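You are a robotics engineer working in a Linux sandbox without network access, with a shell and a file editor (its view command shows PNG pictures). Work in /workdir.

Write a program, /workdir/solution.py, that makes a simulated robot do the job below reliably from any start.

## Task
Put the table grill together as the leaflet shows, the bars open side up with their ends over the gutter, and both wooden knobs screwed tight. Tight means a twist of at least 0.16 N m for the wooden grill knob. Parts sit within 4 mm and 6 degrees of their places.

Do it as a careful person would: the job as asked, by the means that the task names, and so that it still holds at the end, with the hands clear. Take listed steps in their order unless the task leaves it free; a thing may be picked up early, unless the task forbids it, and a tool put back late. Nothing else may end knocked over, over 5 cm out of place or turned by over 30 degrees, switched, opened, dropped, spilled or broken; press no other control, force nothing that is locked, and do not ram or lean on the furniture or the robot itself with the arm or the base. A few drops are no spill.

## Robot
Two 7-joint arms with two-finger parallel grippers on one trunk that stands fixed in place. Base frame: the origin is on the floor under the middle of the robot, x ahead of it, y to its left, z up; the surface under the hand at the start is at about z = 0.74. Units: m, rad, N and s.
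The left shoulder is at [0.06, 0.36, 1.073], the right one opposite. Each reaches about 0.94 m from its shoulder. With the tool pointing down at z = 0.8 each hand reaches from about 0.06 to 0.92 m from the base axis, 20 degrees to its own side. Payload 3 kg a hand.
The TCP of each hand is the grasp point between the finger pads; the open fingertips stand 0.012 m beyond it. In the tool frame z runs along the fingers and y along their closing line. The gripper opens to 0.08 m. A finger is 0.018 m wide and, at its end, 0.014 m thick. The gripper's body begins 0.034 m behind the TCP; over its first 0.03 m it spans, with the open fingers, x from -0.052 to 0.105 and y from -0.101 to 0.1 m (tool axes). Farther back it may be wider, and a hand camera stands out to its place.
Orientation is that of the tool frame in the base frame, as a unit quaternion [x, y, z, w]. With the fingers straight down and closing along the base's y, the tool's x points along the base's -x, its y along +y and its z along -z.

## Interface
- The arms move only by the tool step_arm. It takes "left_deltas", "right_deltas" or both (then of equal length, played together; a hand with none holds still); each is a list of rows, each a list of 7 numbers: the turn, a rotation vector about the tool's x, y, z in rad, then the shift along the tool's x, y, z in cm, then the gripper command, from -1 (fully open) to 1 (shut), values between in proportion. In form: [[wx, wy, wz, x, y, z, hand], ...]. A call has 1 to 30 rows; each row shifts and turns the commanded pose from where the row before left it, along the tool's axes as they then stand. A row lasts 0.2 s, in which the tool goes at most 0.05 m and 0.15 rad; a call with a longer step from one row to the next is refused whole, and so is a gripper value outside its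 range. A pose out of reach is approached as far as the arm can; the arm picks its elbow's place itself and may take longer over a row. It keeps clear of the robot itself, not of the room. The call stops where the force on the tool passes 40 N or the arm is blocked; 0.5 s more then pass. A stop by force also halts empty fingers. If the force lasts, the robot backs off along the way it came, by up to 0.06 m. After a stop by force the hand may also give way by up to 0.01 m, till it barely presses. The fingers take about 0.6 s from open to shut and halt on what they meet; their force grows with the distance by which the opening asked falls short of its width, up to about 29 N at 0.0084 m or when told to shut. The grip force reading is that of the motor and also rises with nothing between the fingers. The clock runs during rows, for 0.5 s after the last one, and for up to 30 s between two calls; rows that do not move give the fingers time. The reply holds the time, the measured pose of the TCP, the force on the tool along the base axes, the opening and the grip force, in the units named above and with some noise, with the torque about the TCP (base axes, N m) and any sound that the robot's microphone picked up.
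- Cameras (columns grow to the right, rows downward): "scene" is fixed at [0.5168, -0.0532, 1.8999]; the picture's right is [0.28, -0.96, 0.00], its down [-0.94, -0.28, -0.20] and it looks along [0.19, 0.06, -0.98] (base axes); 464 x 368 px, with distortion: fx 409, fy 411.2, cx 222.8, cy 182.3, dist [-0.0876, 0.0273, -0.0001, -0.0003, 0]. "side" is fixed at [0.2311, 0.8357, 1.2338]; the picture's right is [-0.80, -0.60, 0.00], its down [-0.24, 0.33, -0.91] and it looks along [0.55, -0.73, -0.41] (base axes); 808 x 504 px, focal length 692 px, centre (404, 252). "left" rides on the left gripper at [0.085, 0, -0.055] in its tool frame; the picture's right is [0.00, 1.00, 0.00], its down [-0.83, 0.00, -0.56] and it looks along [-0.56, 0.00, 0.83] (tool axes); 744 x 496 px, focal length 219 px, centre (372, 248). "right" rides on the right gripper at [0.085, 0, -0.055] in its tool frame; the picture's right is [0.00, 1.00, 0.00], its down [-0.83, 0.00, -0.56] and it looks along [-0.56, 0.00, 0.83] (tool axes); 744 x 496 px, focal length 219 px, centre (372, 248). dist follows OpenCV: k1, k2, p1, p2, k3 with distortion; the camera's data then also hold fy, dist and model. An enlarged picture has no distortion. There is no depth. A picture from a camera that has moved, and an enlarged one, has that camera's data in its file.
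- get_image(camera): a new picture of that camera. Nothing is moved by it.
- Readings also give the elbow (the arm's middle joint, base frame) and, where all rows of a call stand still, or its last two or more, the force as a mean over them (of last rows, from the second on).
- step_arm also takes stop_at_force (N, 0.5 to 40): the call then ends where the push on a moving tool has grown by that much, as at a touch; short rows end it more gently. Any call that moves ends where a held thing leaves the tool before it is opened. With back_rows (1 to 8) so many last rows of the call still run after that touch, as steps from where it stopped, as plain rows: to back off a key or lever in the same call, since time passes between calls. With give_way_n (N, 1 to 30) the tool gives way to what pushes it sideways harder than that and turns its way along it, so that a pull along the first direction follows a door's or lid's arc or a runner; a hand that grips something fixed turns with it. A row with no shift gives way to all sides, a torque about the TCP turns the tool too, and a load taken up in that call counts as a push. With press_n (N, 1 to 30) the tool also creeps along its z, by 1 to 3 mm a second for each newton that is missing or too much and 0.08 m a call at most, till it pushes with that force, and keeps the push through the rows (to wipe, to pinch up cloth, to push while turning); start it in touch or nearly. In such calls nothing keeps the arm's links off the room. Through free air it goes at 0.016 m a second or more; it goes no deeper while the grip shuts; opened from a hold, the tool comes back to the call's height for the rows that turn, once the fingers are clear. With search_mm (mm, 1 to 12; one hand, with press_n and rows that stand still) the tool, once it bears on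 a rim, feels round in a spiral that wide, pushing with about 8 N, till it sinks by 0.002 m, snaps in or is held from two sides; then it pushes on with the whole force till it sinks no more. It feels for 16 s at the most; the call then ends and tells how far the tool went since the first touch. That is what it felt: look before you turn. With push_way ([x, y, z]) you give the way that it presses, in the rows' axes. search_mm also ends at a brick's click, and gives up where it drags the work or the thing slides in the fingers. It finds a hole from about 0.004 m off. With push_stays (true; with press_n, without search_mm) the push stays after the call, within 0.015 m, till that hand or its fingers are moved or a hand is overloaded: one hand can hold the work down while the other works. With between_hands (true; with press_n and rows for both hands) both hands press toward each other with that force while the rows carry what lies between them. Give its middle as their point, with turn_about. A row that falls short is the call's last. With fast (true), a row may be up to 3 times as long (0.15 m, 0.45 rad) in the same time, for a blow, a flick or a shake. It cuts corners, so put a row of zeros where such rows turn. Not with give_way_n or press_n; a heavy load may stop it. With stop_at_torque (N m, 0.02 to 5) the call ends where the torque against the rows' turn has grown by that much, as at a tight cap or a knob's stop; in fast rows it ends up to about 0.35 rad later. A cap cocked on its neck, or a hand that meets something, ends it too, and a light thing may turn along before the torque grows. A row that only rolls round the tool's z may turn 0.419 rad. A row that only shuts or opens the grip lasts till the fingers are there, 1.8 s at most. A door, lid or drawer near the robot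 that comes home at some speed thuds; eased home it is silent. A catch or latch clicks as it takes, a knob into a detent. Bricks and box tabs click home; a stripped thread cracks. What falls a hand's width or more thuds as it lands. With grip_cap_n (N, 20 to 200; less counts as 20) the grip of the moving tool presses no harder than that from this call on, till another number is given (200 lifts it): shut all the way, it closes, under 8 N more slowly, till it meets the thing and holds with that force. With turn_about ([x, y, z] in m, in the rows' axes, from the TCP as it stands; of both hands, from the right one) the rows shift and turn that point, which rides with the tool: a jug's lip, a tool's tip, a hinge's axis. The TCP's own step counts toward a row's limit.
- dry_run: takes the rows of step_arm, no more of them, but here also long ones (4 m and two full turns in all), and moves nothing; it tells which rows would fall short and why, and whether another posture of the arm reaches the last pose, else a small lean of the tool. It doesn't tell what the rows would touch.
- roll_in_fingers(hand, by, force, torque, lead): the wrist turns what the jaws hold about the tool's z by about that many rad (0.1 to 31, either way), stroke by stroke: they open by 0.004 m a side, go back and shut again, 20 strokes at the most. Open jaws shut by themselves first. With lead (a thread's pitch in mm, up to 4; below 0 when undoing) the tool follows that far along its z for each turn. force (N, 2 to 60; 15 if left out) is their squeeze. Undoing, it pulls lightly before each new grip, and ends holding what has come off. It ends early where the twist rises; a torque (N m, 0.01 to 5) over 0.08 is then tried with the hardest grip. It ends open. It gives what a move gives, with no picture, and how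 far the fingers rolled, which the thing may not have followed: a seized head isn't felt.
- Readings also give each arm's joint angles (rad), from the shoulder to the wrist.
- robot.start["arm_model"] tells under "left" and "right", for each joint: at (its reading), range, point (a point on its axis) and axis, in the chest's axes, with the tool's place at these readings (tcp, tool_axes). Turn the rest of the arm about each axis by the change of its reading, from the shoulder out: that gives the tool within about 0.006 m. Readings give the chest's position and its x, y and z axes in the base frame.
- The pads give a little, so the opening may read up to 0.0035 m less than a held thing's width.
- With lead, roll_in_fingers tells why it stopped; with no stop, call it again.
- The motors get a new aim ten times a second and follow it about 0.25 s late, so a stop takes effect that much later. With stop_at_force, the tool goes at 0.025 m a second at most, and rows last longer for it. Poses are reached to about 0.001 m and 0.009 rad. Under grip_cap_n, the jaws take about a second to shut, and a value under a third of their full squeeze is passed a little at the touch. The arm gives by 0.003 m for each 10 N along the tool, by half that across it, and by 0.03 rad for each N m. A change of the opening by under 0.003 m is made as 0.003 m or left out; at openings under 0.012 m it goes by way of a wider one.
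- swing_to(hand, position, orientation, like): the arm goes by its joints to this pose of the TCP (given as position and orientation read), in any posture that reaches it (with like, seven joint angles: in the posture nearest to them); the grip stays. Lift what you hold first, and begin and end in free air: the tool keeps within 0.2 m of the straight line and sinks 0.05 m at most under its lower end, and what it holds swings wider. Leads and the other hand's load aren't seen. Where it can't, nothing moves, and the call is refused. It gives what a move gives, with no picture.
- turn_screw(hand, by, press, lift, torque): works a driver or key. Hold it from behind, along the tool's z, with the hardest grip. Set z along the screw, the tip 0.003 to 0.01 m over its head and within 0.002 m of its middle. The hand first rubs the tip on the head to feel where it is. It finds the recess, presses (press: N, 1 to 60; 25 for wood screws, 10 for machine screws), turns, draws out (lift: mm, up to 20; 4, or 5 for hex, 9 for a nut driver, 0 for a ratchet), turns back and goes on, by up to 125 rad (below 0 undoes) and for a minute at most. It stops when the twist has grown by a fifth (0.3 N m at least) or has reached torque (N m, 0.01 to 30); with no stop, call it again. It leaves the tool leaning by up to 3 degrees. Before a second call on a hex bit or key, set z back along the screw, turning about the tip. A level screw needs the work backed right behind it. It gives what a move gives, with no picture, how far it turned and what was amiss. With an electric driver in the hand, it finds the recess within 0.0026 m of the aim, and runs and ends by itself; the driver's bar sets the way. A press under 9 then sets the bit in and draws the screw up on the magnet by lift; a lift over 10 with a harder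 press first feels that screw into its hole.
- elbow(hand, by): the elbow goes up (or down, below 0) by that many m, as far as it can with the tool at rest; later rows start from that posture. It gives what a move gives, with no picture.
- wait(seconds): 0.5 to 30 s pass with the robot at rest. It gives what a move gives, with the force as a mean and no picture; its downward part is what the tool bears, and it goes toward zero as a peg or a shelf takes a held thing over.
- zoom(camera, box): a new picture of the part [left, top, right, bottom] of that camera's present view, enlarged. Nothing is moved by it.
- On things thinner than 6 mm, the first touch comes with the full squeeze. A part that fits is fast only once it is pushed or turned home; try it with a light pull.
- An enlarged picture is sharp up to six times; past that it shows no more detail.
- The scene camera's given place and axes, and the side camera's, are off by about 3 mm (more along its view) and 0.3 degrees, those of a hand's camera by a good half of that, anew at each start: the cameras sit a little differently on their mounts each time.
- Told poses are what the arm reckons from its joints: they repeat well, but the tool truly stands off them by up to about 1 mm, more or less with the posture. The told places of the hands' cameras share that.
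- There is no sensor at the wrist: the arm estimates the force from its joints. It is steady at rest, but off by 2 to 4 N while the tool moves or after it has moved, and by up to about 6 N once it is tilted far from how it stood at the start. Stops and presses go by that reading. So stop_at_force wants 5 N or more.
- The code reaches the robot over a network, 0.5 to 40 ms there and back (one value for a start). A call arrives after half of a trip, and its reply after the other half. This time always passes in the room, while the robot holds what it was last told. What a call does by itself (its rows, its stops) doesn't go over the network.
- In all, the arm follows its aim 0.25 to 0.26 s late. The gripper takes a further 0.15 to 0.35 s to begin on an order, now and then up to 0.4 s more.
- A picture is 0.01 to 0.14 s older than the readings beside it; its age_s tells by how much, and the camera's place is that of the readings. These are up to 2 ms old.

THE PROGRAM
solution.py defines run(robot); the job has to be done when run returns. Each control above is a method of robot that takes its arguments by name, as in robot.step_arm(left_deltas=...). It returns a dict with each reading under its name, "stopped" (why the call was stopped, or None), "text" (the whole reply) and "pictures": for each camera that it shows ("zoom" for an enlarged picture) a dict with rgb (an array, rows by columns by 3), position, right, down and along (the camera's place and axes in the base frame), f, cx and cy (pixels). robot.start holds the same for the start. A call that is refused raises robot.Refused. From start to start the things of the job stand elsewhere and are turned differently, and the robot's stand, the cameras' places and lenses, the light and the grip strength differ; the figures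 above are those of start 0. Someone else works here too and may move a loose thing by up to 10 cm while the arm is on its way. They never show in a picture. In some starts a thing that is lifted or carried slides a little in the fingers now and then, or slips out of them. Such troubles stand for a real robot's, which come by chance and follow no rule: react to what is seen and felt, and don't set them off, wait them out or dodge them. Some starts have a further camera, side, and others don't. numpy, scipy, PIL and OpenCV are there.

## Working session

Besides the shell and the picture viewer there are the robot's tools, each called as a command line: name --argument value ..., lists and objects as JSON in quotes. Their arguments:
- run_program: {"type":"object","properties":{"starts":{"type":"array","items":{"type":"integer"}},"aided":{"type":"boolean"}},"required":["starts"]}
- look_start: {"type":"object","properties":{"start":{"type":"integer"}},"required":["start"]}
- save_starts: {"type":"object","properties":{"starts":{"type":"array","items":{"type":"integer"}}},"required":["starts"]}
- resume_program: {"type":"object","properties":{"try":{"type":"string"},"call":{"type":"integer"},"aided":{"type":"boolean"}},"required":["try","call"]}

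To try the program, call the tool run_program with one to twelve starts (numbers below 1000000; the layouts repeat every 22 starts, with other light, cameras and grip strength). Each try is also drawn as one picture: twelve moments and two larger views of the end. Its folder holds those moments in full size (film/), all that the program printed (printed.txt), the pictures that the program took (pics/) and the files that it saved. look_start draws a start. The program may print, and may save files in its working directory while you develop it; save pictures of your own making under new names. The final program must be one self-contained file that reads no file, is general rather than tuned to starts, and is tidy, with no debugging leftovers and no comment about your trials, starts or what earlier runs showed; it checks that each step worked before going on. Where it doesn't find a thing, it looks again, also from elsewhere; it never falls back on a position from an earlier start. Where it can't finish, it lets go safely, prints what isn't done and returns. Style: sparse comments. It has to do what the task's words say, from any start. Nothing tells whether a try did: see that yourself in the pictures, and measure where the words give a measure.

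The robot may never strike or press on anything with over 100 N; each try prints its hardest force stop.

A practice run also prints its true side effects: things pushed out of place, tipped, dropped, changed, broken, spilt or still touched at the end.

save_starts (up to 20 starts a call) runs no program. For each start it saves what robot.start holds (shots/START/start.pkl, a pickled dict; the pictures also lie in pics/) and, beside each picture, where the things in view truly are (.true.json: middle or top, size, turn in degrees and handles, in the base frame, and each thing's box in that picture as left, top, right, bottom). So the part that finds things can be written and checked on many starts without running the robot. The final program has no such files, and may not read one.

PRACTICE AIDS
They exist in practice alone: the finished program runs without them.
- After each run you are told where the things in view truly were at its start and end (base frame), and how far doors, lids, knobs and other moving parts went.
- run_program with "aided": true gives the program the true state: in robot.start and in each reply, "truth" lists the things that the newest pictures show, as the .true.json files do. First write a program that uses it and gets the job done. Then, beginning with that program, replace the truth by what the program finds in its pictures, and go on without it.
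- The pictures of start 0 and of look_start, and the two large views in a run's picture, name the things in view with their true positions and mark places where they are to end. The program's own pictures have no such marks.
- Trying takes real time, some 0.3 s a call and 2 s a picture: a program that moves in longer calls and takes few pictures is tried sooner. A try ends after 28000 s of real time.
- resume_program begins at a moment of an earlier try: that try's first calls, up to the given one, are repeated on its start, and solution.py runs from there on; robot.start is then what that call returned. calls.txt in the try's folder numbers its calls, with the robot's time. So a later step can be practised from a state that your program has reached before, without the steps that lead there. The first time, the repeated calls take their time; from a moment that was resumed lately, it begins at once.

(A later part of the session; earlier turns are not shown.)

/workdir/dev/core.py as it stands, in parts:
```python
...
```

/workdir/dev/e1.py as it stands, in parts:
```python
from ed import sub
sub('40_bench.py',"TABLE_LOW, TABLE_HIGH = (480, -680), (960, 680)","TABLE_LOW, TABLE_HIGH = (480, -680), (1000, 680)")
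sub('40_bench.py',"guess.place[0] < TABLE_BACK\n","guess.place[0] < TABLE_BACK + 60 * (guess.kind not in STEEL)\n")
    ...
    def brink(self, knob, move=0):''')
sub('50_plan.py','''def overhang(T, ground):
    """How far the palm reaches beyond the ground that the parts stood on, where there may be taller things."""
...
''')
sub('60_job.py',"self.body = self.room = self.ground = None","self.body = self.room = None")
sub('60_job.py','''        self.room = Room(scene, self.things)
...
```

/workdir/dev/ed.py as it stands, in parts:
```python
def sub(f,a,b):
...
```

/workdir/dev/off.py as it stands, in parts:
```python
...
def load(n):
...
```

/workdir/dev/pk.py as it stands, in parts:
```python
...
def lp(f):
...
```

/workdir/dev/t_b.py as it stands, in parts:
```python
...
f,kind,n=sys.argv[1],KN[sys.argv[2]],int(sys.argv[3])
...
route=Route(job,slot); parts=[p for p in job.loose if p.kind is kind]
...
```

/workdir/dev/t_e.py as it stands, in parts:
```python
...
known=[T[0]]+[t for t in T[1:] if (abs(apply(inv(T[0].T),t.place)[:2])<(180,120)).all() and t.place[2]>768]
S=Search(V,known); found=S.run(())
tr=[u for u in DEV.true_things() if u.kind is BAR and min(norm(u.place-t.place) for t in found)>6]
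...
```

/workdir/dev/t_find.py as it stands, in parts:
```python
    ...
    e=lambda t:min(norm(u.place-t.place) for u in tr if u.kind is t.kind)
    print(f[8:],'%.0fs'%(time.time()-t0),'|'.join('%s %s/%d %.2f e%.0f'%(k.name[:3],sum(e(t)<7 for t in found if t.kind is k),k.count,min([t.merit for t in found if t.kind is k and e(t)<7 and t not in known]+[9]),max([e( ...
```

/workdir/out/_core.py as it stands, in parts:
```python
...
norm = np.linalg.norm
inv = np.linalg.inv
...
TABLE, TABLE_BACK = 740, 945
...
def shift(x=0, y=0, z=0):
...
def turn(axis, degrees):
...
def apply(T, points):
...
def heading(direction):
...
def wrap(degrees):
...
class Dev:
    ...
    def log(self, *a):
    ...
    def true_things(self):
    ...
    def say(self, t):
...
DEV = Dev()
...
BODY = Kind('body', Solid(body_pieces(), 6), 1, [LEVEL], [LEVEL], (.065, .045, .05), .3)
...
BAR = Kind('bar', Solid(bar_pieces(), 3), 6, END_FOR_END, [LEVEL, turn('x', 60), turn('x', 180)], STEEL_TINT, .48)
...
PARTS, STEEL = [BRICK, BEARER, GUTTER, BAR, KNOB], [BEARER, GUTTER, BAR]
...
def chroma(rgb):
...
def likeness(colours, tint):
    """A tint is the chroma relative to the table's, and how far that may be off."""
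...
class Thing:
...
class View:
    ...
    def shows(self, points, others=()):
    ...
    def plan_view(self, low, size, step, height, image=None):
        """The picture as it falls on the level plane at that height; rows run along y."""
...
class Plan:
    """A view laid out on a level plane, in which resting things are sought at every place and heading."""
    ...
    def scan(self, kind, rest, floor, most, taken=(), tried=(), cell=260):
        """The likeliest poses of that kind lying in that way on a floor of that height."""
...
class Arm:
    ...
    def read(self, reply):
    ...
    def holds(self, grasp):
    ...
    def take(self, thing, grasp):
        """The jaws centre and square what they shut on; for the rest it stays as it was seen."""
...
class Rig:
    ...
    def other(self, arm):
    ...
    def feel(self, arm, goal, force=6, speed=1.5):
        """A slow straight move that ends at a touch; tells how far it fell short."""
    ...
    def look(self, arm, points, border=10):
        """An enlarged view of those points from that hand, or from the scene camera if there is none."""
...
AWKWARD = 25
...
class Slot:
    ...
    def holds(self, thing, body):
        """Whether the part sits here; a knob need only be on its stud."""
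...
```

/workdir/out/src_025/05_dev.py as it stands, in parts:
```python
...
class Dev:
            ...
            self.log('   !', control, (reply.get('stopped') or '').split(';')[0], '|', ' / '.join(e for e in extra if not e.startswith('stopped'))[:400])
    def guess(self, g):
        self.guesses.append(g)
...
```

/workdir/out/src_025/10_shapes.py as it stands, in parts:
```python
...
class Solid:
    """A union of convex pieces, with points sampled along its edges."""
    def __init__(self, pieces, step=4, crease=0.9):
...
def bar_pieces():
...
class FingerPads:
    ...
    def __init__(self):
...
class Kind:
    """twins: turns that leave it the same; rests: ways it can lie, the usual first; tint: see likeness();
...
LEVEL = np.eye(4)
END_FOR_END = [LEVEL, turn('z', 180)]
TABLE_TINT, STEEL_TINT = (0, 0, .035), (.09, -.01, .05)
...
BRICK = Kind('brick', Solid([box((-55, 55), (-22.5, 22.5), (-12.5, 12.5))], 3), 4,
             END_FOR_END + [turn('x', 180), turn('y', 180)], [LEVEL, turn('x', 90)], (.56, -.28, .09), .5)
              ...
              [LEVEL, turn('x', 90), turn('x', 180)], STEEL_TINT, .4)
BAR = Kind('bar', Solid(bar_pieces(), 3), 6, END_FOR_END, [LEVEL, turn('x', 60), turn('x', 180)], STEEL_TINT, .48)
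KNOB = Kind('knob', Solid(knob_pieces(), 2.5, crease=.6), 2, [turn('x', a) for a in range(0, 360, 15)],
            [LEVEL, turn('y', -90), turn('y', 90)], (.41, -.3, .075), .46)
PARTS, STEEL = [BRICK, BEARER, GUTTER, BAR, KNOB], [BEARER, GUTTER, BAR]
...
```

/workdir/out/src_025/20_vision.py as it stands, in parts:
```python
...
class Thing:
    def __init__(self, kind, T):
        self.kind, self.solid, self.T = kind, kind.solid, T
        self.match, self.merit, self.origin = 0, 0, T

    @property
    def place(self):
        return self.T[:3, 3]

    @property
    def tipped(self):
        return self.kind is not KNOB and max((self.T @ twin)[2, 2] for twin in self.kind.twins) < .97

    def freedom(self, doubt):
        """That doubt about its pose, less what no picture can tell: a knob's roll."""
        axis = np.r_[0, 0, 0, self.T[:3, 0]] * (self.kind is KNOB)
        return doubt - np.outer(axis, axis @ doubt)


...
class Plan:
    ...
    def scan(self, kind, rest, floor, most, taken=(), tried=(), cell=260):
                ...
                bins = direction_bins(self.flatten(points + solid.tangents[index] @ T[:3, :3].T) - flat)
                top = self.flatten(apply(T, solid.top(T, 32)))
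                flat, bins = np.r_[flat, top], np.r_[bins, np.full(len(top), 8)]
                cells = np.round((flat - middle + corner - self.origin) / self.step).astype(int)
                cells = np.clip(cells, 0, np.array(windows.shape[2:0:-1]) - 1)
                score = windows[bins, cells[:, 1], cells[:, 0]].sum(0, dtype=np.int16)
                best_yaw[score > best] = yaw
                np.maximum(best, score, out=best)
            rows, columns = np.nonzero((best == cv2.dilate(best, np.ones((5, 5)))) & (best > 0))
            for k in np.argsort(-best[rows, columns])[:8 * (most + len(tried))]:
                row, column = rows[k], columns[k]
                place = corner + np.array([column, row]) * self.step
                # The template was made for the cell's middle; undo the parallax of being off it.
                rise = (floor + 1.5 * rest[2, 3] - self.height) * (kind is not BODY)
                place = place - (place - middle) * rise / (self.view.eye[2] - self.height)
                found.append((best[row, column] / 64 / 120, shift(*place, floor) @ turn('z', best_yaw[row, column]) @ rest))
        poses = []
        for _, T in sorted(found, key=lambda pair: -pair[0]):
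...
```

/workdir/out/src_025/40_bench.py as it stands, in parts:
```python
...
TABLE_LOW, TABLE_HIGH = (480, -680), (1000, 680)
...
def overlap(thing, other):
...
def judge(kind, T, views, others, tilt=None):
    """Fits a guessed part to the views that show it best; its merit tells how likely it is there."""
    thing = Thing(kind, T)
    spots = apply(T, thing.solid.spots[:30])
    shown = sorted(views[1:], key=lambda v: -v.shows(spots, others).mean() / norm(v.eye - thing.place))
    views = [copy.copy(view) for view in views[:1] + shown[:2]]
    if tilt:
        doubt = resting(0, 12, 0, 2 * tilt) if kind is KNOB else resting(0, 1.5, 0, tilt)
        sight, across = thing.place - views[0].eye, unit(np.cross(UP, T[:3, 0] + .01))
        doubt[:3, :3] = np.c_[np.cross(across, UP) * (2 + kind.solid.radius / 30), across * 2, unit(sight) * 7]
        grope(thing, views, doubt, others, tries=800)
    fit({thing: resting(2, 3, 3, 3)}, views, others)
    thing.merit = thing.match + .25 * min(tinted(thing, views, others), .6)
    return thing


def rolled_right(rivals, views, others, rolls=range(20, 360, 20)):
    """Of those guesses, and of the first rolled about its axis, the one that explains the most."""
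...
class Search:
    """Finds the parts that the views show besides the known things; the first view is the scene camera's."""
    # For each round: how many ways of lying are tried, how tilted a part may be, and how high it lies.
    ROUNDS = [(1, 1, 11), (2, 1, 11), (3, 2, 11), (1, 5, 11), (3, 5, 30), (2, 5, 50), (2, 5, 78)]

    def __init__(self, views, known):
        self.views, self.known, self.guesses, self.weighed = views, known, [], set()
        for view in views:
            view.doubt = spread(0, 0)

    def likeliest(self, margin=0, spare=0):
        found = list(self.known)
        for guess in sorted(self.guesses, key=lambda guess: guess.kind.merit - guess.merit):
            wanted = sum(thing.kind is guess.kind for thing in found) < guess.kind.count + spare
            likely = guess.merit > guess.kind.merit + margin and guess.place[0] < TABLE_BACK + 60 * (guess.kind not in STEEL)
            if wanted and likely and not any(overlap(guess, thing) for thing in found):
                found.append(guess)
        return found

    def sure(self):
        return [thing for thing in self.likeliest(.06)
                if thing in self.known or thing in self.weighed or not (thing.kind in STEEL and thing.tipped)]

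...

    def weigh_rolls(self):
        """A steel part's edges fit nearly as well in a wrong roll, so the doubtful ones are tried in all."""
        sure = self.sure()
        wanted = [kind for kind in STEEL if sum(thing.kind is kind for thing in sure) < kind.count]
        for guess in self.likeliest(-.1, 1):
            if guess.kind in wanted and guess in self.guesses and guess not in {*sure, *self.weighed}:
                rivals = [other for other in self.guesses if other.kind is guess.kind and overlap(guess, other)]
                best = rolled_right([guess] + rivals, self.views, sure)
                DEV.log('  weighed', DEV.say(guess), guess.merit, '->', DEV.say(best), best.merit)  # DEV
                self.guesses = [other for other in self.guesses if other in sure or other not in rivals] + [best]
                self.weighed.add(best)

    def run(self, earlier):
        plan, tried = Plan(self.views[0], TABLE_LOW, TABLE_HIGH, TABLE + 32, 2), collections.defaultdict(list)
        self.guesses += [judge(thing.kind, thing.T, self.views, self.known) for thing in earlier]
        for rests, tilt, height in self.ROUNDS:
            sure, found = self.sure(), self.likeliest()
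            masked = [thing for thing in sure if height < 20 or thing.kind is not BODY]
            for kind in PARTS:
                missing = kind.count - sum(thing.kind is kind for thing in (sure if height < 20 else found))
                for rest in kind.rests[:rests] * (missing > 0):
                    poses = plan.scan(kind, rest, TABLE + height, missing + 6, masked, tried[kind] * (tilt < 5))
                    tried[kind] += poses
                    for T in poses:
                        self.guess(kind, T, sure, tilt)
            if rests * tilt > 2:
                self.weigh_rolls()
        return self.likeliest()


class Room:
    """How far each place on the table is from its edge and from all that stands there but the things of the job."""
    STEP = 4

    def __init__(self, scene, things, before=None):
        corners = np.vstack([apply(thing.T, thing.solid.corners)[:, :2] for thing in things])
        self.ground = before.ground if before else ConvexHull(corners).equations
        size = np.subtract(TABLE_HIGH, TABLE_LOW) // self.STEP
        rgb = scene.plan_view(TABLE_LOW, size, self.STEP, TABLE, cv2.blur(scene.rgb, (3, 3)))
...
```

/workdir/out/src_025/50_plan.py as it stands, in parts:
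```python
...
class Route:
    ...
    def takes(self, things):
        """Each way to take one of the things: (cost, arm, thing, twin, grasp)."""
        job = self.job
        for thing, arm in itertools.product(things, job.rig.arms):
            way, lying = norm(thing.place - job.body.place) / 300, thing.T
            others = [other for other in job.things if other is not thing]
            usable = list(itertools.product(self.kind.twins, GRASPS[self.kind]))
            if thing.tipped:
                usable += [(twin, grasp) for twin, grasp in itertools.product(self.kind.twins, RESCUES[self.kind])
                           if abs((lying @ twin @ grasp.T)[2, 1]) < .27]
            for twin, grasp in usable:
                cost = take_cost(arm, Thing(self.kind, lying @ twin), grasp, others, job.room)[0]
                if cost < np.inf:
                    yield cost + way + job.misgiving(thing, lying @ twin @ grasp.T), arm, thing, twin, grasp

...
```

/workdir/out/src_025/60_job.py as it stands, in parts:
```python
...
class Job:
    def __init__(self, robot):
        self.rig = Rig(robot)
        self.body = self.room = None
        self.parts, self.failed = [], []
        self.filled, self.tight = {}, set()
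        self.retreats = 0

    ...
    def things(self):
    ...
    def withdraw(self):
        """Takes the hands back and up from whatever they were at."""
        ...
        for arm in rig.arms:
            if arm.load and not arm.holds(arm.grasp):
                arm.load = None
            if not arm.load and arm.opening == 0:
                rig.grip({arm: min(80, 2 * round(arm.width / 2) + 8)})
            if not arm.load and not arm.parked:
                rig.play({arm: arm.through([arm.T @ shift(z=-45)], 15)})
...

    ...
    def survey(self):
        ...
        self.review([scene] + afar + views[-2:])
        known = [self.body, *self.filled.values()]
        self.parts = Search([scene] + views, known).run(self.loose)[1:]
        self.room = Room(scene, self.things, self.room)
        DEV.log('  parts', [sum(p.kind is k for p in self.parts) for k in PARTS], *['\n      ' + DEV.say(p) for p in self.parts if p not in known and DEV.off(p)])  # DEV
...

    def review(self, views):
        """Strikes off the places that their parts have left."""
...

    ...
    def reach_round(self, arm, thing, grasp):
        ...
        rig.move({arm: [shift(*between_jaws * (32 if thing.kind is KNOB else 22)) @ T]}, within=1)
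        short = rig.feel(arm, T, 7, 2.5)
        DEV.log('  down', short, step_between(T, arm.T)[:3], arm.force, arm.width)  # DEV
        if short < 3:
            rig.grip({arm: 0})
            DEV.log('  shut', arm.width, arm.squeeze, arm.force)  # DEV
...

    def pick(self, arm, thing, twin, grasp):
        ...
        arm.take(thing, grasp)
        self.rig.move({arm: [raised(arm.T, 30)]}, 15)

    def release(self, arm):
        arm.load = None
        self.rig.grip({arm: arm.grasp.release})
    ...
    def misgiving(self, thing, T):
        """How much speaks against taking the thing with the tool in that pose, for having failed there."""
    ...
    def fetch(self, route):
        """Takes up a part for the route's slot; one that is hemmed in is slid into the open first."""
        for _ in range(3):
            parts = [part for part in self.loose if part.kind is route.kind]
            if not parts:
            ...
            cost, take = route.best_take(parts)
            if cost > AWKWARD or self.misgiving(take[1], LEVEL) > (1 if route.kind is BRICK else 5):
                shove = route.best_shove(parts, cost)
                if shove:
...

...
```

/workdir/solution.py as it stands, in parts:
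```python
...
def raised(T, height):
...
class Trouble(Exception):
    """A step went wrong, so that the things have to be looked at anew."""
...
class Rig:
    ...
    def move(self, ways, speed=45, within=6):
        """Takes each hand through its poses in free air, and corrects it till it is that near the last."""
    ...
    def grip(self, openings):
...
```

```bash
cd /workdir/dev && cat > e2.py <<'EOF'
from ed import sub
sub('10_shapes.py',"""BAR = Kind('bar', Solid(bar_pieces(), 3), 6, END_FOR_END, [LEVEL, turn('x', 60), turn('x', 180)], STEEL_TINT, .48)""",
"""BAR = Kind('bar', Solid(bar_pieces(), 3), 6, END_FOR_END, [turn('x', a) for a in (0, 40, 75, 180)], STEEL_TINT, .48)""")
sub('40_bench.py',"ROUNDS = [(1, 1, 11), (2, 1, 11), (3, 2, 11), (1, 5, 11), (3, 5, 30), (2, 5, 50), (2, 5, 78)]","ROUNDS = [(1, 1, 11), (2, 1, 11), (4, 2, 11), (1, 5, 11), (4, 5, 30), (3, 5, 50), (3, 5, 78)]")
sub('40_bench.py',"key=lambda v: -v.shows(spots, others).mean() / norm(v.eye - thing.place))","key=lambda v: -v.shows(spots, others).mean() * v.focal / norm(v.eye - thing.place))")
sub('40_bench.py','''    """Finds the parts that the views show besides the known things; the first view is the scene camera's."""
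''','''    """Finds the parts that the views show besides the known things.

    The first view is the scene camera's; peer gives enlarged views of a doubtful thing.
    """
''')
sub('40_bench.py',"""    def __init__(self, views, known):
        self.views, self.known, self.guesses, self.weighed = views, known, [], set()
""","""    def __init__(self, views, known, peer):
        self.views, self.known, self.peer, self.guesses, self.weighed = views, known, peer, [], set()
""")
s=open('/workdir/src/40_bench.py').read()
sub('40_bench.py',s[s.index('    def weigh_rolls'):s.index('        for rests, tilt, height in self.ROUNDS')],'''    def weigh(self, recalled):
        """Looks closer at doubtful guesses; a steel part's edges fit nearly as well in a wrong roll, so all are tried."""
        for guess in recalled + self.likeliest(-.1, 1):
            sure = self.sure()
            wanted = sum(thing.kind is guess.kind for thing in sure) < guess.kind.count
            fresh = guess in self.guesses and guess not in self.weighed
            if wanted and fresh and not any(overlap(guess, thing) for thing in sure):
                views = self.views + self.peer(guess)
                rivals = [other for other in self.guesses if other.kind is guess.kind and overlap(guess, other)]
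                best = rolled_right([guess] + rivals, views, sure) if guess.kind in STEEL else guess
                best = judge(best.kind, best.T, views, sure)
                DEV.log('  weighed', DEV.say(guess), guess.merit, '->', DEV.say(best), best.merit)  # DEV
                self.guesses = [other for other in self.guesses if other in sure or other not in rivals] + [best]
                self.weighed.add(best)

    def run(self, earlier):
        plan, tried = Plan(self.views[0], TABLE_LOW, TABLE_HIGH, TABLE + 32, 2), collections.defaultdict(list)
        recalled = [judge(thing.kind, thing.T, self.views, self.known) for thing in earlier]
        self.guesses += recalled
''')
sub('40_bench.py',"self.weigh_rolls()","self.weigh(recalled)")
sub('60_job.py',"""        self.parts = Search([scene] + views, known).run(self.loose)[1:]
""","""        self.parts = Search([scene] + views, known, self.peer).run(self.loose + self.dropped)[1:]
""")
sub('60_job.py',"""    def review(self, views):""","""    def peer(self, thing):
        return [self.rig.look(arm, apply(thing.T, thing.solid.corners), 12) for arm in self.rig.arms]

    def review(self, views):""")
sub('60_job.py',"self.parts, self.failed = [], []","self.parts, self.dropped, self.failed = [], [], []")
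sub('60_job.py',"""            if arm.load and not arm.holds(arm.grasp):
                arm.load = None
""","""            if arm.load and not arm.holds(arm.grasp):
                self.parts.remove(arm.load)
                self.dropped.append(Thing(arm.load.kind, arm.load.origin))
                arm.load = None
""")
sub('60_job.py',"""        short = rig.feel(arm, T, 7, 2.5)
""","""        short = rig.feel(arm, T, 7, 2.5)
        if short >= 3:
            short = rig.feel(arm, T, 7, 1.5)
""")
sub('60_job.py',"""        for _ in range(3):
            parts = [part for part in self.loose if part.kind is route.kind]""","""        for shoves in range(3):
            parts = [part for part in self.loose if part.kind is route.kind]""")
sub('60_job.py',"""            if cost > AWKWARD or self.misgiving(take[1], LEVEL) > (1 if route.kind is BRICK else 5):
""","""            hemmed = cost > AWKWARD or self.misgiving(take[1], LEVEL) > {BRICK: 1, KNOB: 5}.get(route.kind, np.inf)
            if not take or hemmed and not shoves:
""")
EOF
python3 e2.py && sed -i 's/Search(V,known)/Search(V,known,lambda t:[])/' t_find.py t_b.py t_e.py && F=$(python3 -c "import json;print(' '.join(json.load(open('tipped.json'))))") && set -- $F && (python3 t_find.py ${@:1:7} > /tmp/a.txt 2>&1 & python3 t_find.py ${@:8} > /tmp/b.txt 2>&1; wait); cat /tmp/a.txt /tmp/b.txt | cut -c1-260
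```

```text
014_start13/d217_survey.pkl 100s bri 4/4 9.00 e3|bea 2/2 9.00 e2|gut 1/1 9.00 e1|bar 3/6 0.49 e1|kno 2/2 0.50 e1 []
014_start13/d250_survey.pkl 28s bri 4/4 9.00 e3|bea 1/2 9.00 e7|gut 0/1 9.00 e206|bar 6/6 0.61 e3|kno 2/2 0.66 e1 ['bar [590.79 379.11 744.68] yaw 41.3 pitch -1.9 roll 35.2 m 0.50 err[-0.21  1.11 -2.32] 2']
015_start13/d230_survey.pkl 136s bri 4/4 9.00 e3|bea 2/2 9.00 e1|gut 1/1 9.00 e2|bar 3/6 0.48 e2|kno 2/2 0.48 e1 []
018_start12/d383_survey.pkl 26s bri 4/4 9.00 e2|bea 2/2 9.00 e2|gut 1/1 9.00 e2|bar 6/6 0.60 e2|kno 2/2 0.60 e1 ['bar [797.12 443.46 774.44] yaw 167.5 pitch 0.1 roll -100.2 m 0.49 err[-0.88 -0.54  1.44] 0']
018_start24/d342_survey.pkl 39s bri 4/4 9.00 e2|bea 2/2 9.00 e1|gut 1/1 9.00 e1|bar 6/6 0.53 e5|kno 2/2 0.56 e1 ['bar [816.57 465.2  771.9 ] yaw 1.0 pitch -0.2 roll 72.6 m 0.53 err[0.57 0.2  1.9 ] 0']
020_start24/d030_survey.pkl 55s bri 4/4 9.00 e2|bea 2/2 9.00 e0|gut 1/1 9.00 e2|bar 5/6 0.54 e5|kno 2/2 0.57 e1 []
020_start24/d161_survey.pkl 24s bri 4/4 9.00 e2|bea 2/2 9.00 e1|gut 1/1 9.00 e2|bar 6/6 0.61 e2|kno 2/2 0.58 e1 ['bar [816.77 463.46 768.51] yaw 0.9 pitch -0.1 roll 54.1 m 0.46 err[ 0.77  1.46 -1.49] 0']
025_start70/d1145_survey.pkl 24s bri 4/4 9.00 e3|bea 2/2 9.00 e1|gut 1/1 9.00 e1|bar 6/6 0.62 e1|kno 2/2 0.59 e2 ['bar [801.71 296.09 769.33] yaw 0.7 pitch -0.1 roll 41.4 m 0.47 err[ 0.71  0.09 -0.67] 0']
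025_start70/d1429_survey.pkl 23s bri 4/4 9.00 e3|bea 2/2 9.00 e1|gut 1/1 9.00 e1|bar 6/6 0.59 e1|kno 2/2 0.61 e2 ['bar [800.94 296.2  769.31] yaw 0.7 pitch -0.5 roll 44.8 m 0.44 err[ 0.94  0.2  -0.69] 1']
025_start70/d462_survey.pkl 23s bri 4/4 9.00 e3|bea 2/2 9.00 e1|gut 1/1 9.00 e1|bar 6/6 0.62 e1|kno 2/2 0.61 e3 ['bar [801.03 290.9  771.09] yaw -179.3 pitch 0.1 roll 37.3 m 0.47 err[ 1.03 -0.1   1.09] 0']
025_start70/d967_survey.pkl 7s bri 4/4 9.00 e3|bea 2/2 9.00 e1|gut 1/1 9.00 e1|bar 6/6 0.58 e2|kno 2/2 0.58 e2 []
025_start78/d465_survey.pkl 69s bri 4/4 9.00 e3|bea 2/2 9.00 e1|gut 1/1 9.00 e1|bar 5/6 0.57 e2|kno 2/2 0.55 e1 []
025_start78/d573_survey.pkl 65s bri 4/4 9.00 e3|bea 2/2 9.00 e1|gut 1/1 9.00 e1|bar 5/6 9.00 e1|kno 2/2 0.54 e1 []
```

```bash
cd /workdir/dev && cat > t_f.py <<'EOF'
from pk import *
DEV.quiet=True; DEV.log=lambda *a: None
ims=[]
for f in sys.argv[1:]:
    V,T,O=lp(f)
    tt=[t for t in DEV.truth if t.get('tilt',0)>14 and 'bar' in t['name']][0]; c=np.array(tt['centre'])*1000
    found=[t for t in T if norm(t.place-c)>12]
    plan=Plan(V[0],TABLE_LOW,TABLE_HIGH,TABLE+32,2)
    for a in (0,40,60,75,100,180):
        R=turn('x',a); rest=shift(z=-apply(R,BAR.solid.corners)[:,2].min())@R
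        P=plan.scan(BAR,rest,TABLE+18,40,found)
        r=[(k,(inv(T)@np.r_[c,1])[:3].round()) for k,T in enumerate(P) if norm((T[:3,3]-c)[:2])<30 and abs(wrap(2*(heading(T[:3,0])-tt['yaw']-90)))<12]
        print(f[8:20],a,r[:3], [tuple(map(int,T[:2,3])) for T in P[:4]])
    im=V[0].plan_view(c[:2]-(150,100),(600,400),.5,770,V[0].rgb); ch=likeness(chroma(im)-V[0].camera.white,STEEL_TINT)
    ims.append(np.hstack([im[...,::-1],np.repeat((255*ch).astype(np.uint8)[...,None],3,2)]))
cv2.imwrite('m.jpg',np.vstack(ims))
EOF
python3 t_f.py ../runs/025_start78/d465_survey.pkl ../runs/020_start24/d030_survey.pkl
```

```text
025_start78/ 0 [] [(962, 204), (974, 208), (970, 105), (994, 105)]
025_start78/ 40 [] [(966, 103), (968, 206), (960, 204), (972, 5)]
025_start78/ 60 [(29, array([ 1.,  4., -4.]))] [(973, 205), (975, 106), (959, 203), (969, 106)]
025_start78/ 75 [(28, array([ 2.,  2., -3.]))] [(965, 104), (963, 203), (971, 205), (969, 4)]
025_start78/ 100 [] [(963, 104), (959, 203), (981, 106), (971, 205)]
025_start78/ 180 [] [(966, 206), (976, 105), (978, 5), (984, 107)]
020_start24/ 0 [(27, array([-0., -1.,  3.]))] [(982, 134), (980, 29), (998, 230), (972, 31)]
020_start24/ 40 [(17, array([2., 1., 6.]))] [(988, 132), (976, 31), (990, 231), (994, 230)]
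020_start24/ 60 [(18, array([-2.,  3., -1.]))] [(989, 232), (985, 131), (973, 32), (977, 133)]
020_start24/ 75 [(9, array([-2.,  0.,  1.]))] [(989, 232), (979, 133), (985, 131), (977, 32)]
020_start24/ 100 [(10, array([-2., -2., -2.]))] [(985, 232), (979, 232), (979, 133), (989, 131)]
020_start24/ 180 [] [(996, 230), (724, -501), (976, 31), (640, -610)]
```

View /workdir/dev/m.jpg

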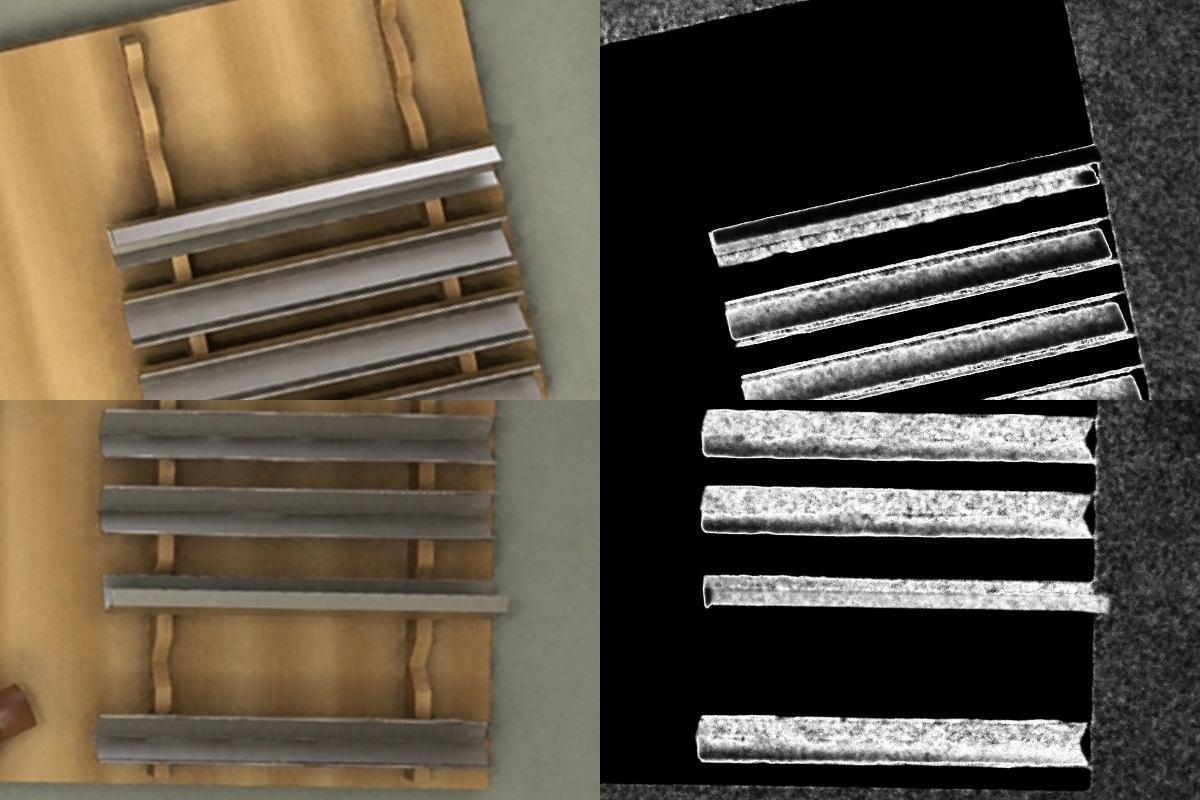

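```bash
cd /workdir/dev && cat > e3.py <<'EOF'
from ed import sub
sub('20_vision.py',"""            rows, columns = np.nonzero((best == cv2.dilate(best, np.ones((5, 5)))) & (best > 0))
""","""            near = corner[0] + np.arange(size[0]) * self.step < (TABLE_BACK if kind in STEEL else np.inf)
            rows, columns = np.nonzero((best == cv2.dilate(best, np.ones((5, 5)))) & (best > 0) & near)
""")
sub('40_bench.py',"""            likely = guess.merit > guess.kind.merit + margin and guess.place[0] < TABLE_BACK + 60 * (guess.kind not in STEEL)
            if wanted and likely and not any(overlap(guess, thing) for thing in found):
""","""            if wanted and guess.merit > guess.kind.merit + margin and not any(overlap(guess, thing) for thing in found):
""")
sub('40_bench.py',"missing + 6, masked","missing + 5 + rests, masked")
sub('10_shapes.py',"for a in (0, 40, 75, 180)","for a in (0, 60, 100, 180)")
EOF
python3 e3.py && python3 t_f.py ../runs/025_start78/d465_survey.pkl ../runs/020_start24/d030_survey.pkl ../runs/025_start78/d573_survey.pkl ../runs/025_start70/d462_survey.pkl ../runs/018_start12/d383_survey.pkl ../runs/014_start13/d250_survey.pkl | cut -c1-130
```

```text
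025_start78/ 0 [(33, array([ 3., 14.,  3.]))] [(724, -578), (607, 91), (724, -594), (607, 103)]
025_start78/ 40 [] [(738, -594), (724, -586), (607, 99), (605, -172)]
025_start78/ 60 [(9, array([ 1.,  4., -4.]))] [(723, -579), (737, -591), (608, 102), (723, -566)]
025_start78/ 75 [(11, array([ 2.,  2., -3.]))] [(737, -591), (608, 94), (608, 102), (723, -575)]
025_start78/ 100 [] [(608, 94), (635, -653), (723, -569), (723, -577)]
025_start78/ 180 [] [(724, -576), (607, 91), (724, -588), (607, 101)]
020_start24/ 0 [(20, array([-0., -1.,  3.]))] [(724, -493), (724, -499), (724, -515), (605, -515)]
020_start24/ 40 [(5, array([2., 1., 6.]))] [(724, -499), (724, -505), (944, -614), (605, -515)]
020_start24/ 60 [(7, array([-2.,  3., -1.]))] [(723, -498), (723, -508), (606, -522), (606, -508)]
020_start24/ 75 [(1, array([-2.,  0.,  1.])), (27, array([26., -0.,  4.]))] [(723, -502), (818, 466), (606, -90), (723, -494)]
020_start24/ 100 [(1, array([-2., -2., -2.]))] [(723, -498), (818, 462), (713, 460), (635, -552)]
020_start24/ 180 [] [(724, -501), (640, -610), (654, -640), (938, -590)]
025_start78/ 0 [] [(724, -576), (724, -594), (607, 91), (607, 103)]
025_start78/ 40 [] [(738, -594), (724, -584), (607, 99), (944, 200)]
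025_start78/ 60 [] [(723, -579), (737, -591), (723, -566), (606, -579)]
025_start78/ 75 [] [(723, -587), (723, -577), (608, 94), (608, 102)]
025_start78/ 100 [] [(608, 94), (635, -653), (723, -571), (606, -189)]
025_start78/ 180 [] [(724, -576), (607, 91), (724, -588), (724, -604)]
025_start70/ 0 [(0, array([2., 3., 3.]))] [(801, 293), (654, 497), (654, 513), (646, 521)]
025_start70/ 40 [(0, array([2., 2., 5.])), (6, array([10., -2.,  8.]))] [(801, 289), (646, 499), (654, 531), (648, 574)]
025_start70/ 60 [(0, array([-2., -2.,  7.])), (1, array([2., 2., 0.]))] [(802, 298), (802, 292), (653, 496), (645, 520)]
025_start70/ 75 [(0, array([ 2.,  2., -7.])), (16, array([-16.,   1.,   1.])), (24, array([10., -1.,  5.]))] [(802, 298), (653, 46
025_start70/ 100 [(0, array([ 2., -2., -1.])), (10, array([10., -1., -0.]))] [(802, 292), (653, 466), (645, 498), (645, 490)]
025_start70/ 180 [(1, array([-4.,  5., -3.])), (21, array([ 4.,  9., -3.]))] [(646, 497), (803, 295), (654, 471), (654, 523)]
018_start12/ 0 [(1, array([7., 4., 6.]))] [(831, -580), (805, 446), (597, -588), (678, 563)]
018_start12/ 40 [(0, array([-1.,  7.,  5.]))] [(797, 446), (831, -580), (678, 563), (599, -584)]
018_start12/ 60 [(1, array([7., 2., 6.])), (3, array([-8.,  4.,  4.]))] [(677, 564), (804, 437), (832, -585), (806, 443)]
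018_start12/ 75 [(1, array([8., 2., 7.])), (2, array([ 8.,  4., -1.]))] [(677, 562), (804, 435), (806, 443), (832, -585)]
018_start12/ 100 [(1, array([-0.,  2., -1.])), (2, array([8., 3., 5.]))] [(677, 560), (798, 443), (804, 437), (832, -583)]
018_start12/ 180 [(2, array([ 8.,  8., -6.])), (8, array([ 6., -6., -6.]))] [(831, -580), (676, 567), (803, 434), (587, -632)]
014_start13/ 0 [(1, array([  2.,   9., -20.]))] [(575, 2), (595, 370), (777, -648), (575, -99)]
014_start13/ 40 [(1, array([  2.,  -7., -18.]))] [(571, -69), (593, 372), (577, 2), (777, -638)]
014_start13/ 60 [(0, array([  2., -15., -16.])), (10, array([ -9., -25.,   1.]))] [(594, 371), (566, -70), (778, -639), (580, 1)]
014_start13/ 75 [(0, array([ -2., -23.,   1.]))] [(594, 371), (778, -635), (570, -70), (574, 1)]
014_start13/ 100 [(0, array([ -3., -22.,  15.]))] [(596, 367), (580, 1), (584, -82), (526, 0)]
014_start13/ 180 [(1, array([ 3., -8., 20.]))] [(575, -71), (593, 370), (777, -634), (565, -71)]
```

```bash
cd /workdir/dev && cat > e4.py <<'EOF'
from ed import sub
s=open('/workdir/src/40_bench.py').read()
sub('40_bench.py',s[s.index('    def weigh(self'):s.index('class Room:')],'''    def open_to(self, guess):
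        """Whether a part of that kind is still sought, and none has surely been found in that place."""
        sure = self.sure()
        return sum(thing.kind is guess.kind for thing in sure) < guess.kind.count and not any(overlap(guess, t) for t in sure)

    def weigh(self, guesses):
        """Looks closer at doubtful guesses; a steel part's edges fit nearly as well in a wrong roll, so all are tried."""
        for guess in guesses:
            if guess in self.guesses and guess not in self.weighed and self.open_to(guess):
                views, sure = self.views + self.peer(guess), self.sure()
                rivals = [other for other in self.guesses if other.kind is guess.kind and overlap(guess, other)]
                best = rolled_right([guess] + rivals, views, sure) if guess.kind in STEEL else guess
                best = judge(best.kind, best.T, views, sure)
                DEV.log('  weighed', DEV.say(guess), guess.merit, '->', DEV.say(best), best.merit)  # DEV
                self.guesses = [other for other in self.guesses if other in sure or other not in rivals] + [best]
                self.weighed.add(best)

    def scour(self, thing):
        """Seeks a part round about where it was last, in each view that shows that place."""
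        sure, middle = self.sure(), thing.place[:2]
        for view in self.views:
            if view.shows(thing.place[None])[0]:
                plan = Plan(view, middle - 70, middle + 70, TABLE + 28, 2)
                for rest in thing.kind.rests:
                    for T in plan.scan(thing.kind, rest, TABLE + 14, 2, sure):
                        self.guess(thing.kind, T, sure, 5)

    def run(self, earlier):
        plan, tried = Plan(self.views[0], TABLE_LOW, TABLE_HIGH, TABLE + 32, 2), collections.defaultdict(list)
        recalled = [judge(thing.kind, thing.T, self.views, self.known) for thing in earlier]
        self.guesses += recalled
        for number, (rests, tilt, height) in enumerate(self.ROUNDS):
            if number == 2:
                for thing in filter(self.open_to, earlier):
                    self.scour(thing)
            if number >= 2:
                self.weigh(self.likeliest(-.1, 1) + recalled)
            sure, found = self.sure(), self.likeliest()
            masked = [thing for thing in sure if height < 20 or thing.kind is not BODY]
            for kind in PARTS:
                missing = kind.count - sum(thing.kind is kind for thing in (sure if height < 20 else found))
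                for rest in kind.rests[:rests] * (missing > 0):
                    poses = plan.scan(kind, rest, TABLE + height, missing + 5 + rests, masked, tried[kind] * (tilt < 5))
                    tried[kind] += poses
                    for T in poses:
                        self.guess(kind, T, sure, tilt)
        self.weigh(self.likeliest(-.1, 1))
        return self.likeliest()


''')
sub('60_job.py',"""        known = [self.body, *self.filled.values()]
        self.parts = Search([scene] + views, known, self.peer).run(self.loose + self.dropped)[1:]
""","""        known, earlier = [self.body, *self.filled.values()], self.loose + self.lost
        search = Search([scene] + views, known, self.peer)
        self.parts = search.run(earlier)[1:]
        self.lost = list(filter(search.open_to, earlier))[-3:]
""")
sub('60_job.py',"self.parts, self.dropped, self.failed","self.parts, self.lost, self.failed")
sub('60_job.py',"""                self.parts.remove(arm.load)
                self.dropped.append(""","""                self.lost.append(""")
EOF
python3 e4.py && cat > t_g.py <<'EOF'
from pk import *
DEV.quiet=True; DEV.log=lambda *a: '-v' in sys.argv and print('   ',*map(DEV.fmt,a))
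for f in [a for a in sys.argv[1:] if a[0]!='-']:
    V,T,O=lp(f); t0=time.time()
    tt=[t for t in DEV.truth if t.get('tilt',0)>14 and 'bar' in t['name']][0]; c=np.array(tt['centre'])*1000
    if c[2]>900: continue
    known=[T[0]]+[t for t in T[1:] if (abs(apply(inv(T[0].T),t.place)[:2])<(180,120)).all() and t.place[2]>768]
    earlier=[t for t in T[1:] if t not in known and norm(t.place-c)>12]+[Thing(BAR,shift(c[0]+20,c[1]+(30 if '-o' in sys.argv else 3),766)@turn('z',tt['yaw']+90+20*('-o' in sys.argv)))]
    found=Search(V,known,lambda t:[]).run(earlier); tr=DEV.true_things()
    print(f[8:],'%.0fs'%(time.time()-t0),[sum(p.kind is k for p in found) for k in PARTS],tt['tilt'],[(DEV.say(t),round(t.merit,2)) for t in found if norm(t.place-c)<15 and t.kind is BAR],flush=True)
EOF
F=$(python3 -c "import json;print(' '.join(json.load(open('tipped.json'))))"); (python3 t_g.py $F > /tmp/a.txt 2>&1 & python3 t_g.py -o $F > /tmp/b.txt 2>&1; wait); cat /tmp/a.txt /tmp/b.txt | cut -c1-220
```

```text
014_start13/d250_survey.pkl 22s [4, 2, 1, 6, 2] 37 [('bar [590.77 379.13 744.57] yaw 41.3 pitch -2.0 roll 35.2 m 0.50 err[-0.23  1.13 -2.43] 2', np.float64(0.65))]
018_start12/d383_survey.pkl 21s [4, 2, 1, 6, 2] 100 [('bar [797.13 443.46 774.44] yaw -12.5 pitch -0.1 roll 100.2 m 0.49 err[-0.87 -0.54  1.44] 0', np.float64(0.6))]
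018_start24/d342_survey.pkl 68s [4, 2, 1, 6, 2] 73 [('bar [816.56 465.2  771.9 ] yaw 1.0 pitch -0.2 roll 72.6 m 0.52 err[0.56 0.2  1.9 ] 0', np.float64(0.67))]
020_start24/d030_survey.pkl 69s [4, 2, 1, 6, 2] 73 [('bar [816.18 465.55 771.6 ] yaw 1.1 pitch -0.3 roll 72.6 m 0.53 err[0.18 0.55 1.6 ] 0', np.float64(0.68))]
020_start24/d161_survey.pkl 19s [4, 2, 1, 6, 2] 53 [('bar [816.77 463.46 768.51] yaw 0.9 pitch -0.1 roll 54.1 m 0.46 err[ 0.77  1.46 -1.49] 0', np.float64(0.61))]
025_start70/d1145_survey.pkl 20s [4, 2, 1, 6, 2] 42 [('bar [801.7  296.09 769.33] yaw 0.7 pitch -0.1 roll 41.4 m 0.47 err[ 0.7   0.09 -0.67] 0', np.float64(0.62))]
025_start70/d1429_survey.pkl 19s [4, 2, 1, 6, 2] 46 [('bar [800.94 296.2  769.33] yaw 0.8 pitch -0.5 roll 44.8 m 0.44 err[ 0.94  0.2  -0.67] 1', np.float64(0.59))]
025_start70/d462_survey.pkl 20s [4, 2, 1, 6, 2] 37 [('bar [801.03 290.9  771.08] yaw -179.3 pitch 0.1 roll 37.3 m 0.47 err[ 1.03 -0.1   1.08] 0', np.float64(0.62))]
025_start70/d967_survey.pkl 4s [4, 2, 1, 6, 2] 32 [('bar [799.82 293.24 770.02] yaw -179.3 pitch 0.1 roll -8.9 m 0.43 err[ 0.82 -1.76  0.02] 0', np.float64(0.58))]
025_start78/d465_survey.pkl 66s [4, 2, 1, 6, 2] 39 [('bar [773.04 327.5  769.5 ] yaw 167.6 pitch 0.4 roll 38.5 m 0.42 err[ 1.04  0.5  -0.5 ] 1', np.float64(0.54))]
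025_start78/d573_survey.pkl 20s [4, 2, 1, 6, 2] 53 [('bar [773.15 326.83 769.79] yaw 167.6 pitch 0.4 roll 51.1 m 0.52 err[ 1.15 -0.17 -0.21] 1', np.float64(0.61))]
014_start13/d250_survey.pkl 25s [4, 2, 1, 6, 2] 37 [('bar [590.78 379.12 744.64] yaw -138.7 pitch 2.0 roll -35.2 m 0.50 err[-0.22  1.12 -2.36] 2', np.float64(0.65))]
018_start12/d383_survey.pkl 20s [4, 2, 1, 6, 2] 100 [('bar [797.12 443.46 774.45] yaw -12.5 pitch -0.1 roll 100.2 m 0.49 err[-0.88 -0.54  1.45] 0', np.float64(0.59))]
018_start24/d342_survey.pkl 69s [4, 2, 1, 6, 2] 73 [('bar [816.56 465.2  771.9 ] yaw 1.0 pitch -0.2 roll 72.6 m 0.53 err[0.56 0.2  1.9 ] 0', np.float64(0.68))]
020_start24/d030_survey.pkl 62s [4, 2, 1, 6, 2] 73 [('bar [816.18 465.55 771.6 ] yaw 1.1 pitch -0.3 roll 72.6 m 0.53 err[0.18 0.55 1.6 ] 0', np.float64(0.68))]
020_start24/d161_survey.pkl 20s [4, 2, 1, 6, 2] 53 [('bar [816.77 463.46 768.5 ] yaw 0.9 pitch -0.1 roll 54.1 m 0.46 err[ 0.77  1.46 -1.5 ] 0', np.float64(0.61))]
025_start70/d1145_survey.pkl 14s [4, 2, 1, 6, 2] 42 [('bar [801.71 296.09 769.32] yaw 0.7 pitch -0.1 roll 41.4 m 0.47 err[ 0.71  0.09 -0.68] 0', np.float64(0.62))]
025_start70/d1429_survey.pkl 14s [4, 2, 1, 6, 2] 46 [('bar [800.93 296.2  769.3 ] yaw -179.2 pitch 0.5 roll -44.8 m 0.44 err[ 0.93  0.2  -0.7 ] 1', np.float64(0.59))]
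025_start70/d462_survey.pkl 13s [4, 2, 1, 6, 2] 37 [('bar [801.03 290.9  771.09] yaw -179.3 pitch 0.1 roll 37.3 m 0.47 err[ 1.03 -0.1   1.09] 0', np.float64(0.62))]
025_start70/d967_survey.pkl 4s [4, 2, 1, 6, 2] 32 [('bar [799.82 293.21 770.03] yaw -179.3 pitch 0.1 roll -9.2 m 0.43 err[ 0.82 -1.79  0.03] 0', np.float64(0.58))]
025_start78/d465_survey.pkl 29s [4, 2, 1, 6, 2] 39 [('bar [773.04 327.5  769.5 ] yaw 167.6 pitch 0.4 roll 38.5 m 0.42 err[ 1.04  0.5  -0.5 ] 1', np.float64(0.54))]
025_start78/d573_survey.pkl 20s [4, 2, 1, 6, 2] 53 [('bar [773.15 326.83 769.79] yaw 167.6 pitch 0.4 roll 51.1 m 0.52 err[ 1.15 -0.17 -0.21] 1', np.float64(0.61))]
```

```bash
cd /workdir/dev && cat > e5.py <<'EOF'
from ed import sub
sub('20_vision.py','''    @property
    def tipped(self):
        return self.kind is not KNOB and max((self.T @ twin)[2, 2] for twin in self.kind.twins) < .97
''','''    @property
    def lean(self):
        """By what angle it has tipped from its usual way of lying."""
        upright = max((self.T @ twin)[2, 2] for twin in self.kind.twins)
        return np.degrees(np.arccos(min(1, upright))) * (self.kind is not KNOB)
''')
sub('40_bench.py',"not (thing.kind in STEEL and thing.tipped)]","thing.kind not in STEEL or thing.lean < 5]")
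sub('50_plan.py',"if thing.tipped:","if thing.lean > 14:")
sub('60_job.py',"""        self.rig.move({arm: [raised(arm.T, 30)]}, 15)

    def release""","""        self.rig.move({arm: [raised(arm.T, 30)]}, 15)
        DEV.drop(self, arm)  # DEV

    def release""")
sub('05_dev.py',"    def guess(self, g):","""    stress = 0; dropped = set()
    def drop(self, job, arm):
        key = len(job.undone)
        if key not in self.dropped and np.random.rand() < self.stress:
            self.dropped.add(key)
            job.rig.move({arm: [raised(arm.T, np.random.uniform(0, 15))]}, 15)
            job.rig.grip({arm: max(arm.width + 4, 12)}); job.rig.grip({arm: 0})
            raise Trouble('DROP ' + arm.load.kind.name)
    def guess(self, g):""")
EOF
python3 e5.py && sed -i 's/t.tipped/t.lean>14/' t_find.py && grep -n tipped ../src/*.py; python3 t_g.py ../runs/025_start70/d967_survey.pkl; python3 build.py && echo "DEV.stress = .8" >> ../solution.py
```

```text
../src/20_vision.py:69:        """By what angle it has tipped from its usual way of lying."""
025_start70/d967_survey.pkl 20s [4, 2, 1, 6, 2] 32 [('bar [800.18 295.38 767.02] yaw -179.2 pitch -0.6 roll -30.9 m 0.42 err[ 1.18  0.38 -2.98] 1', np.float64(0.57))]
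```

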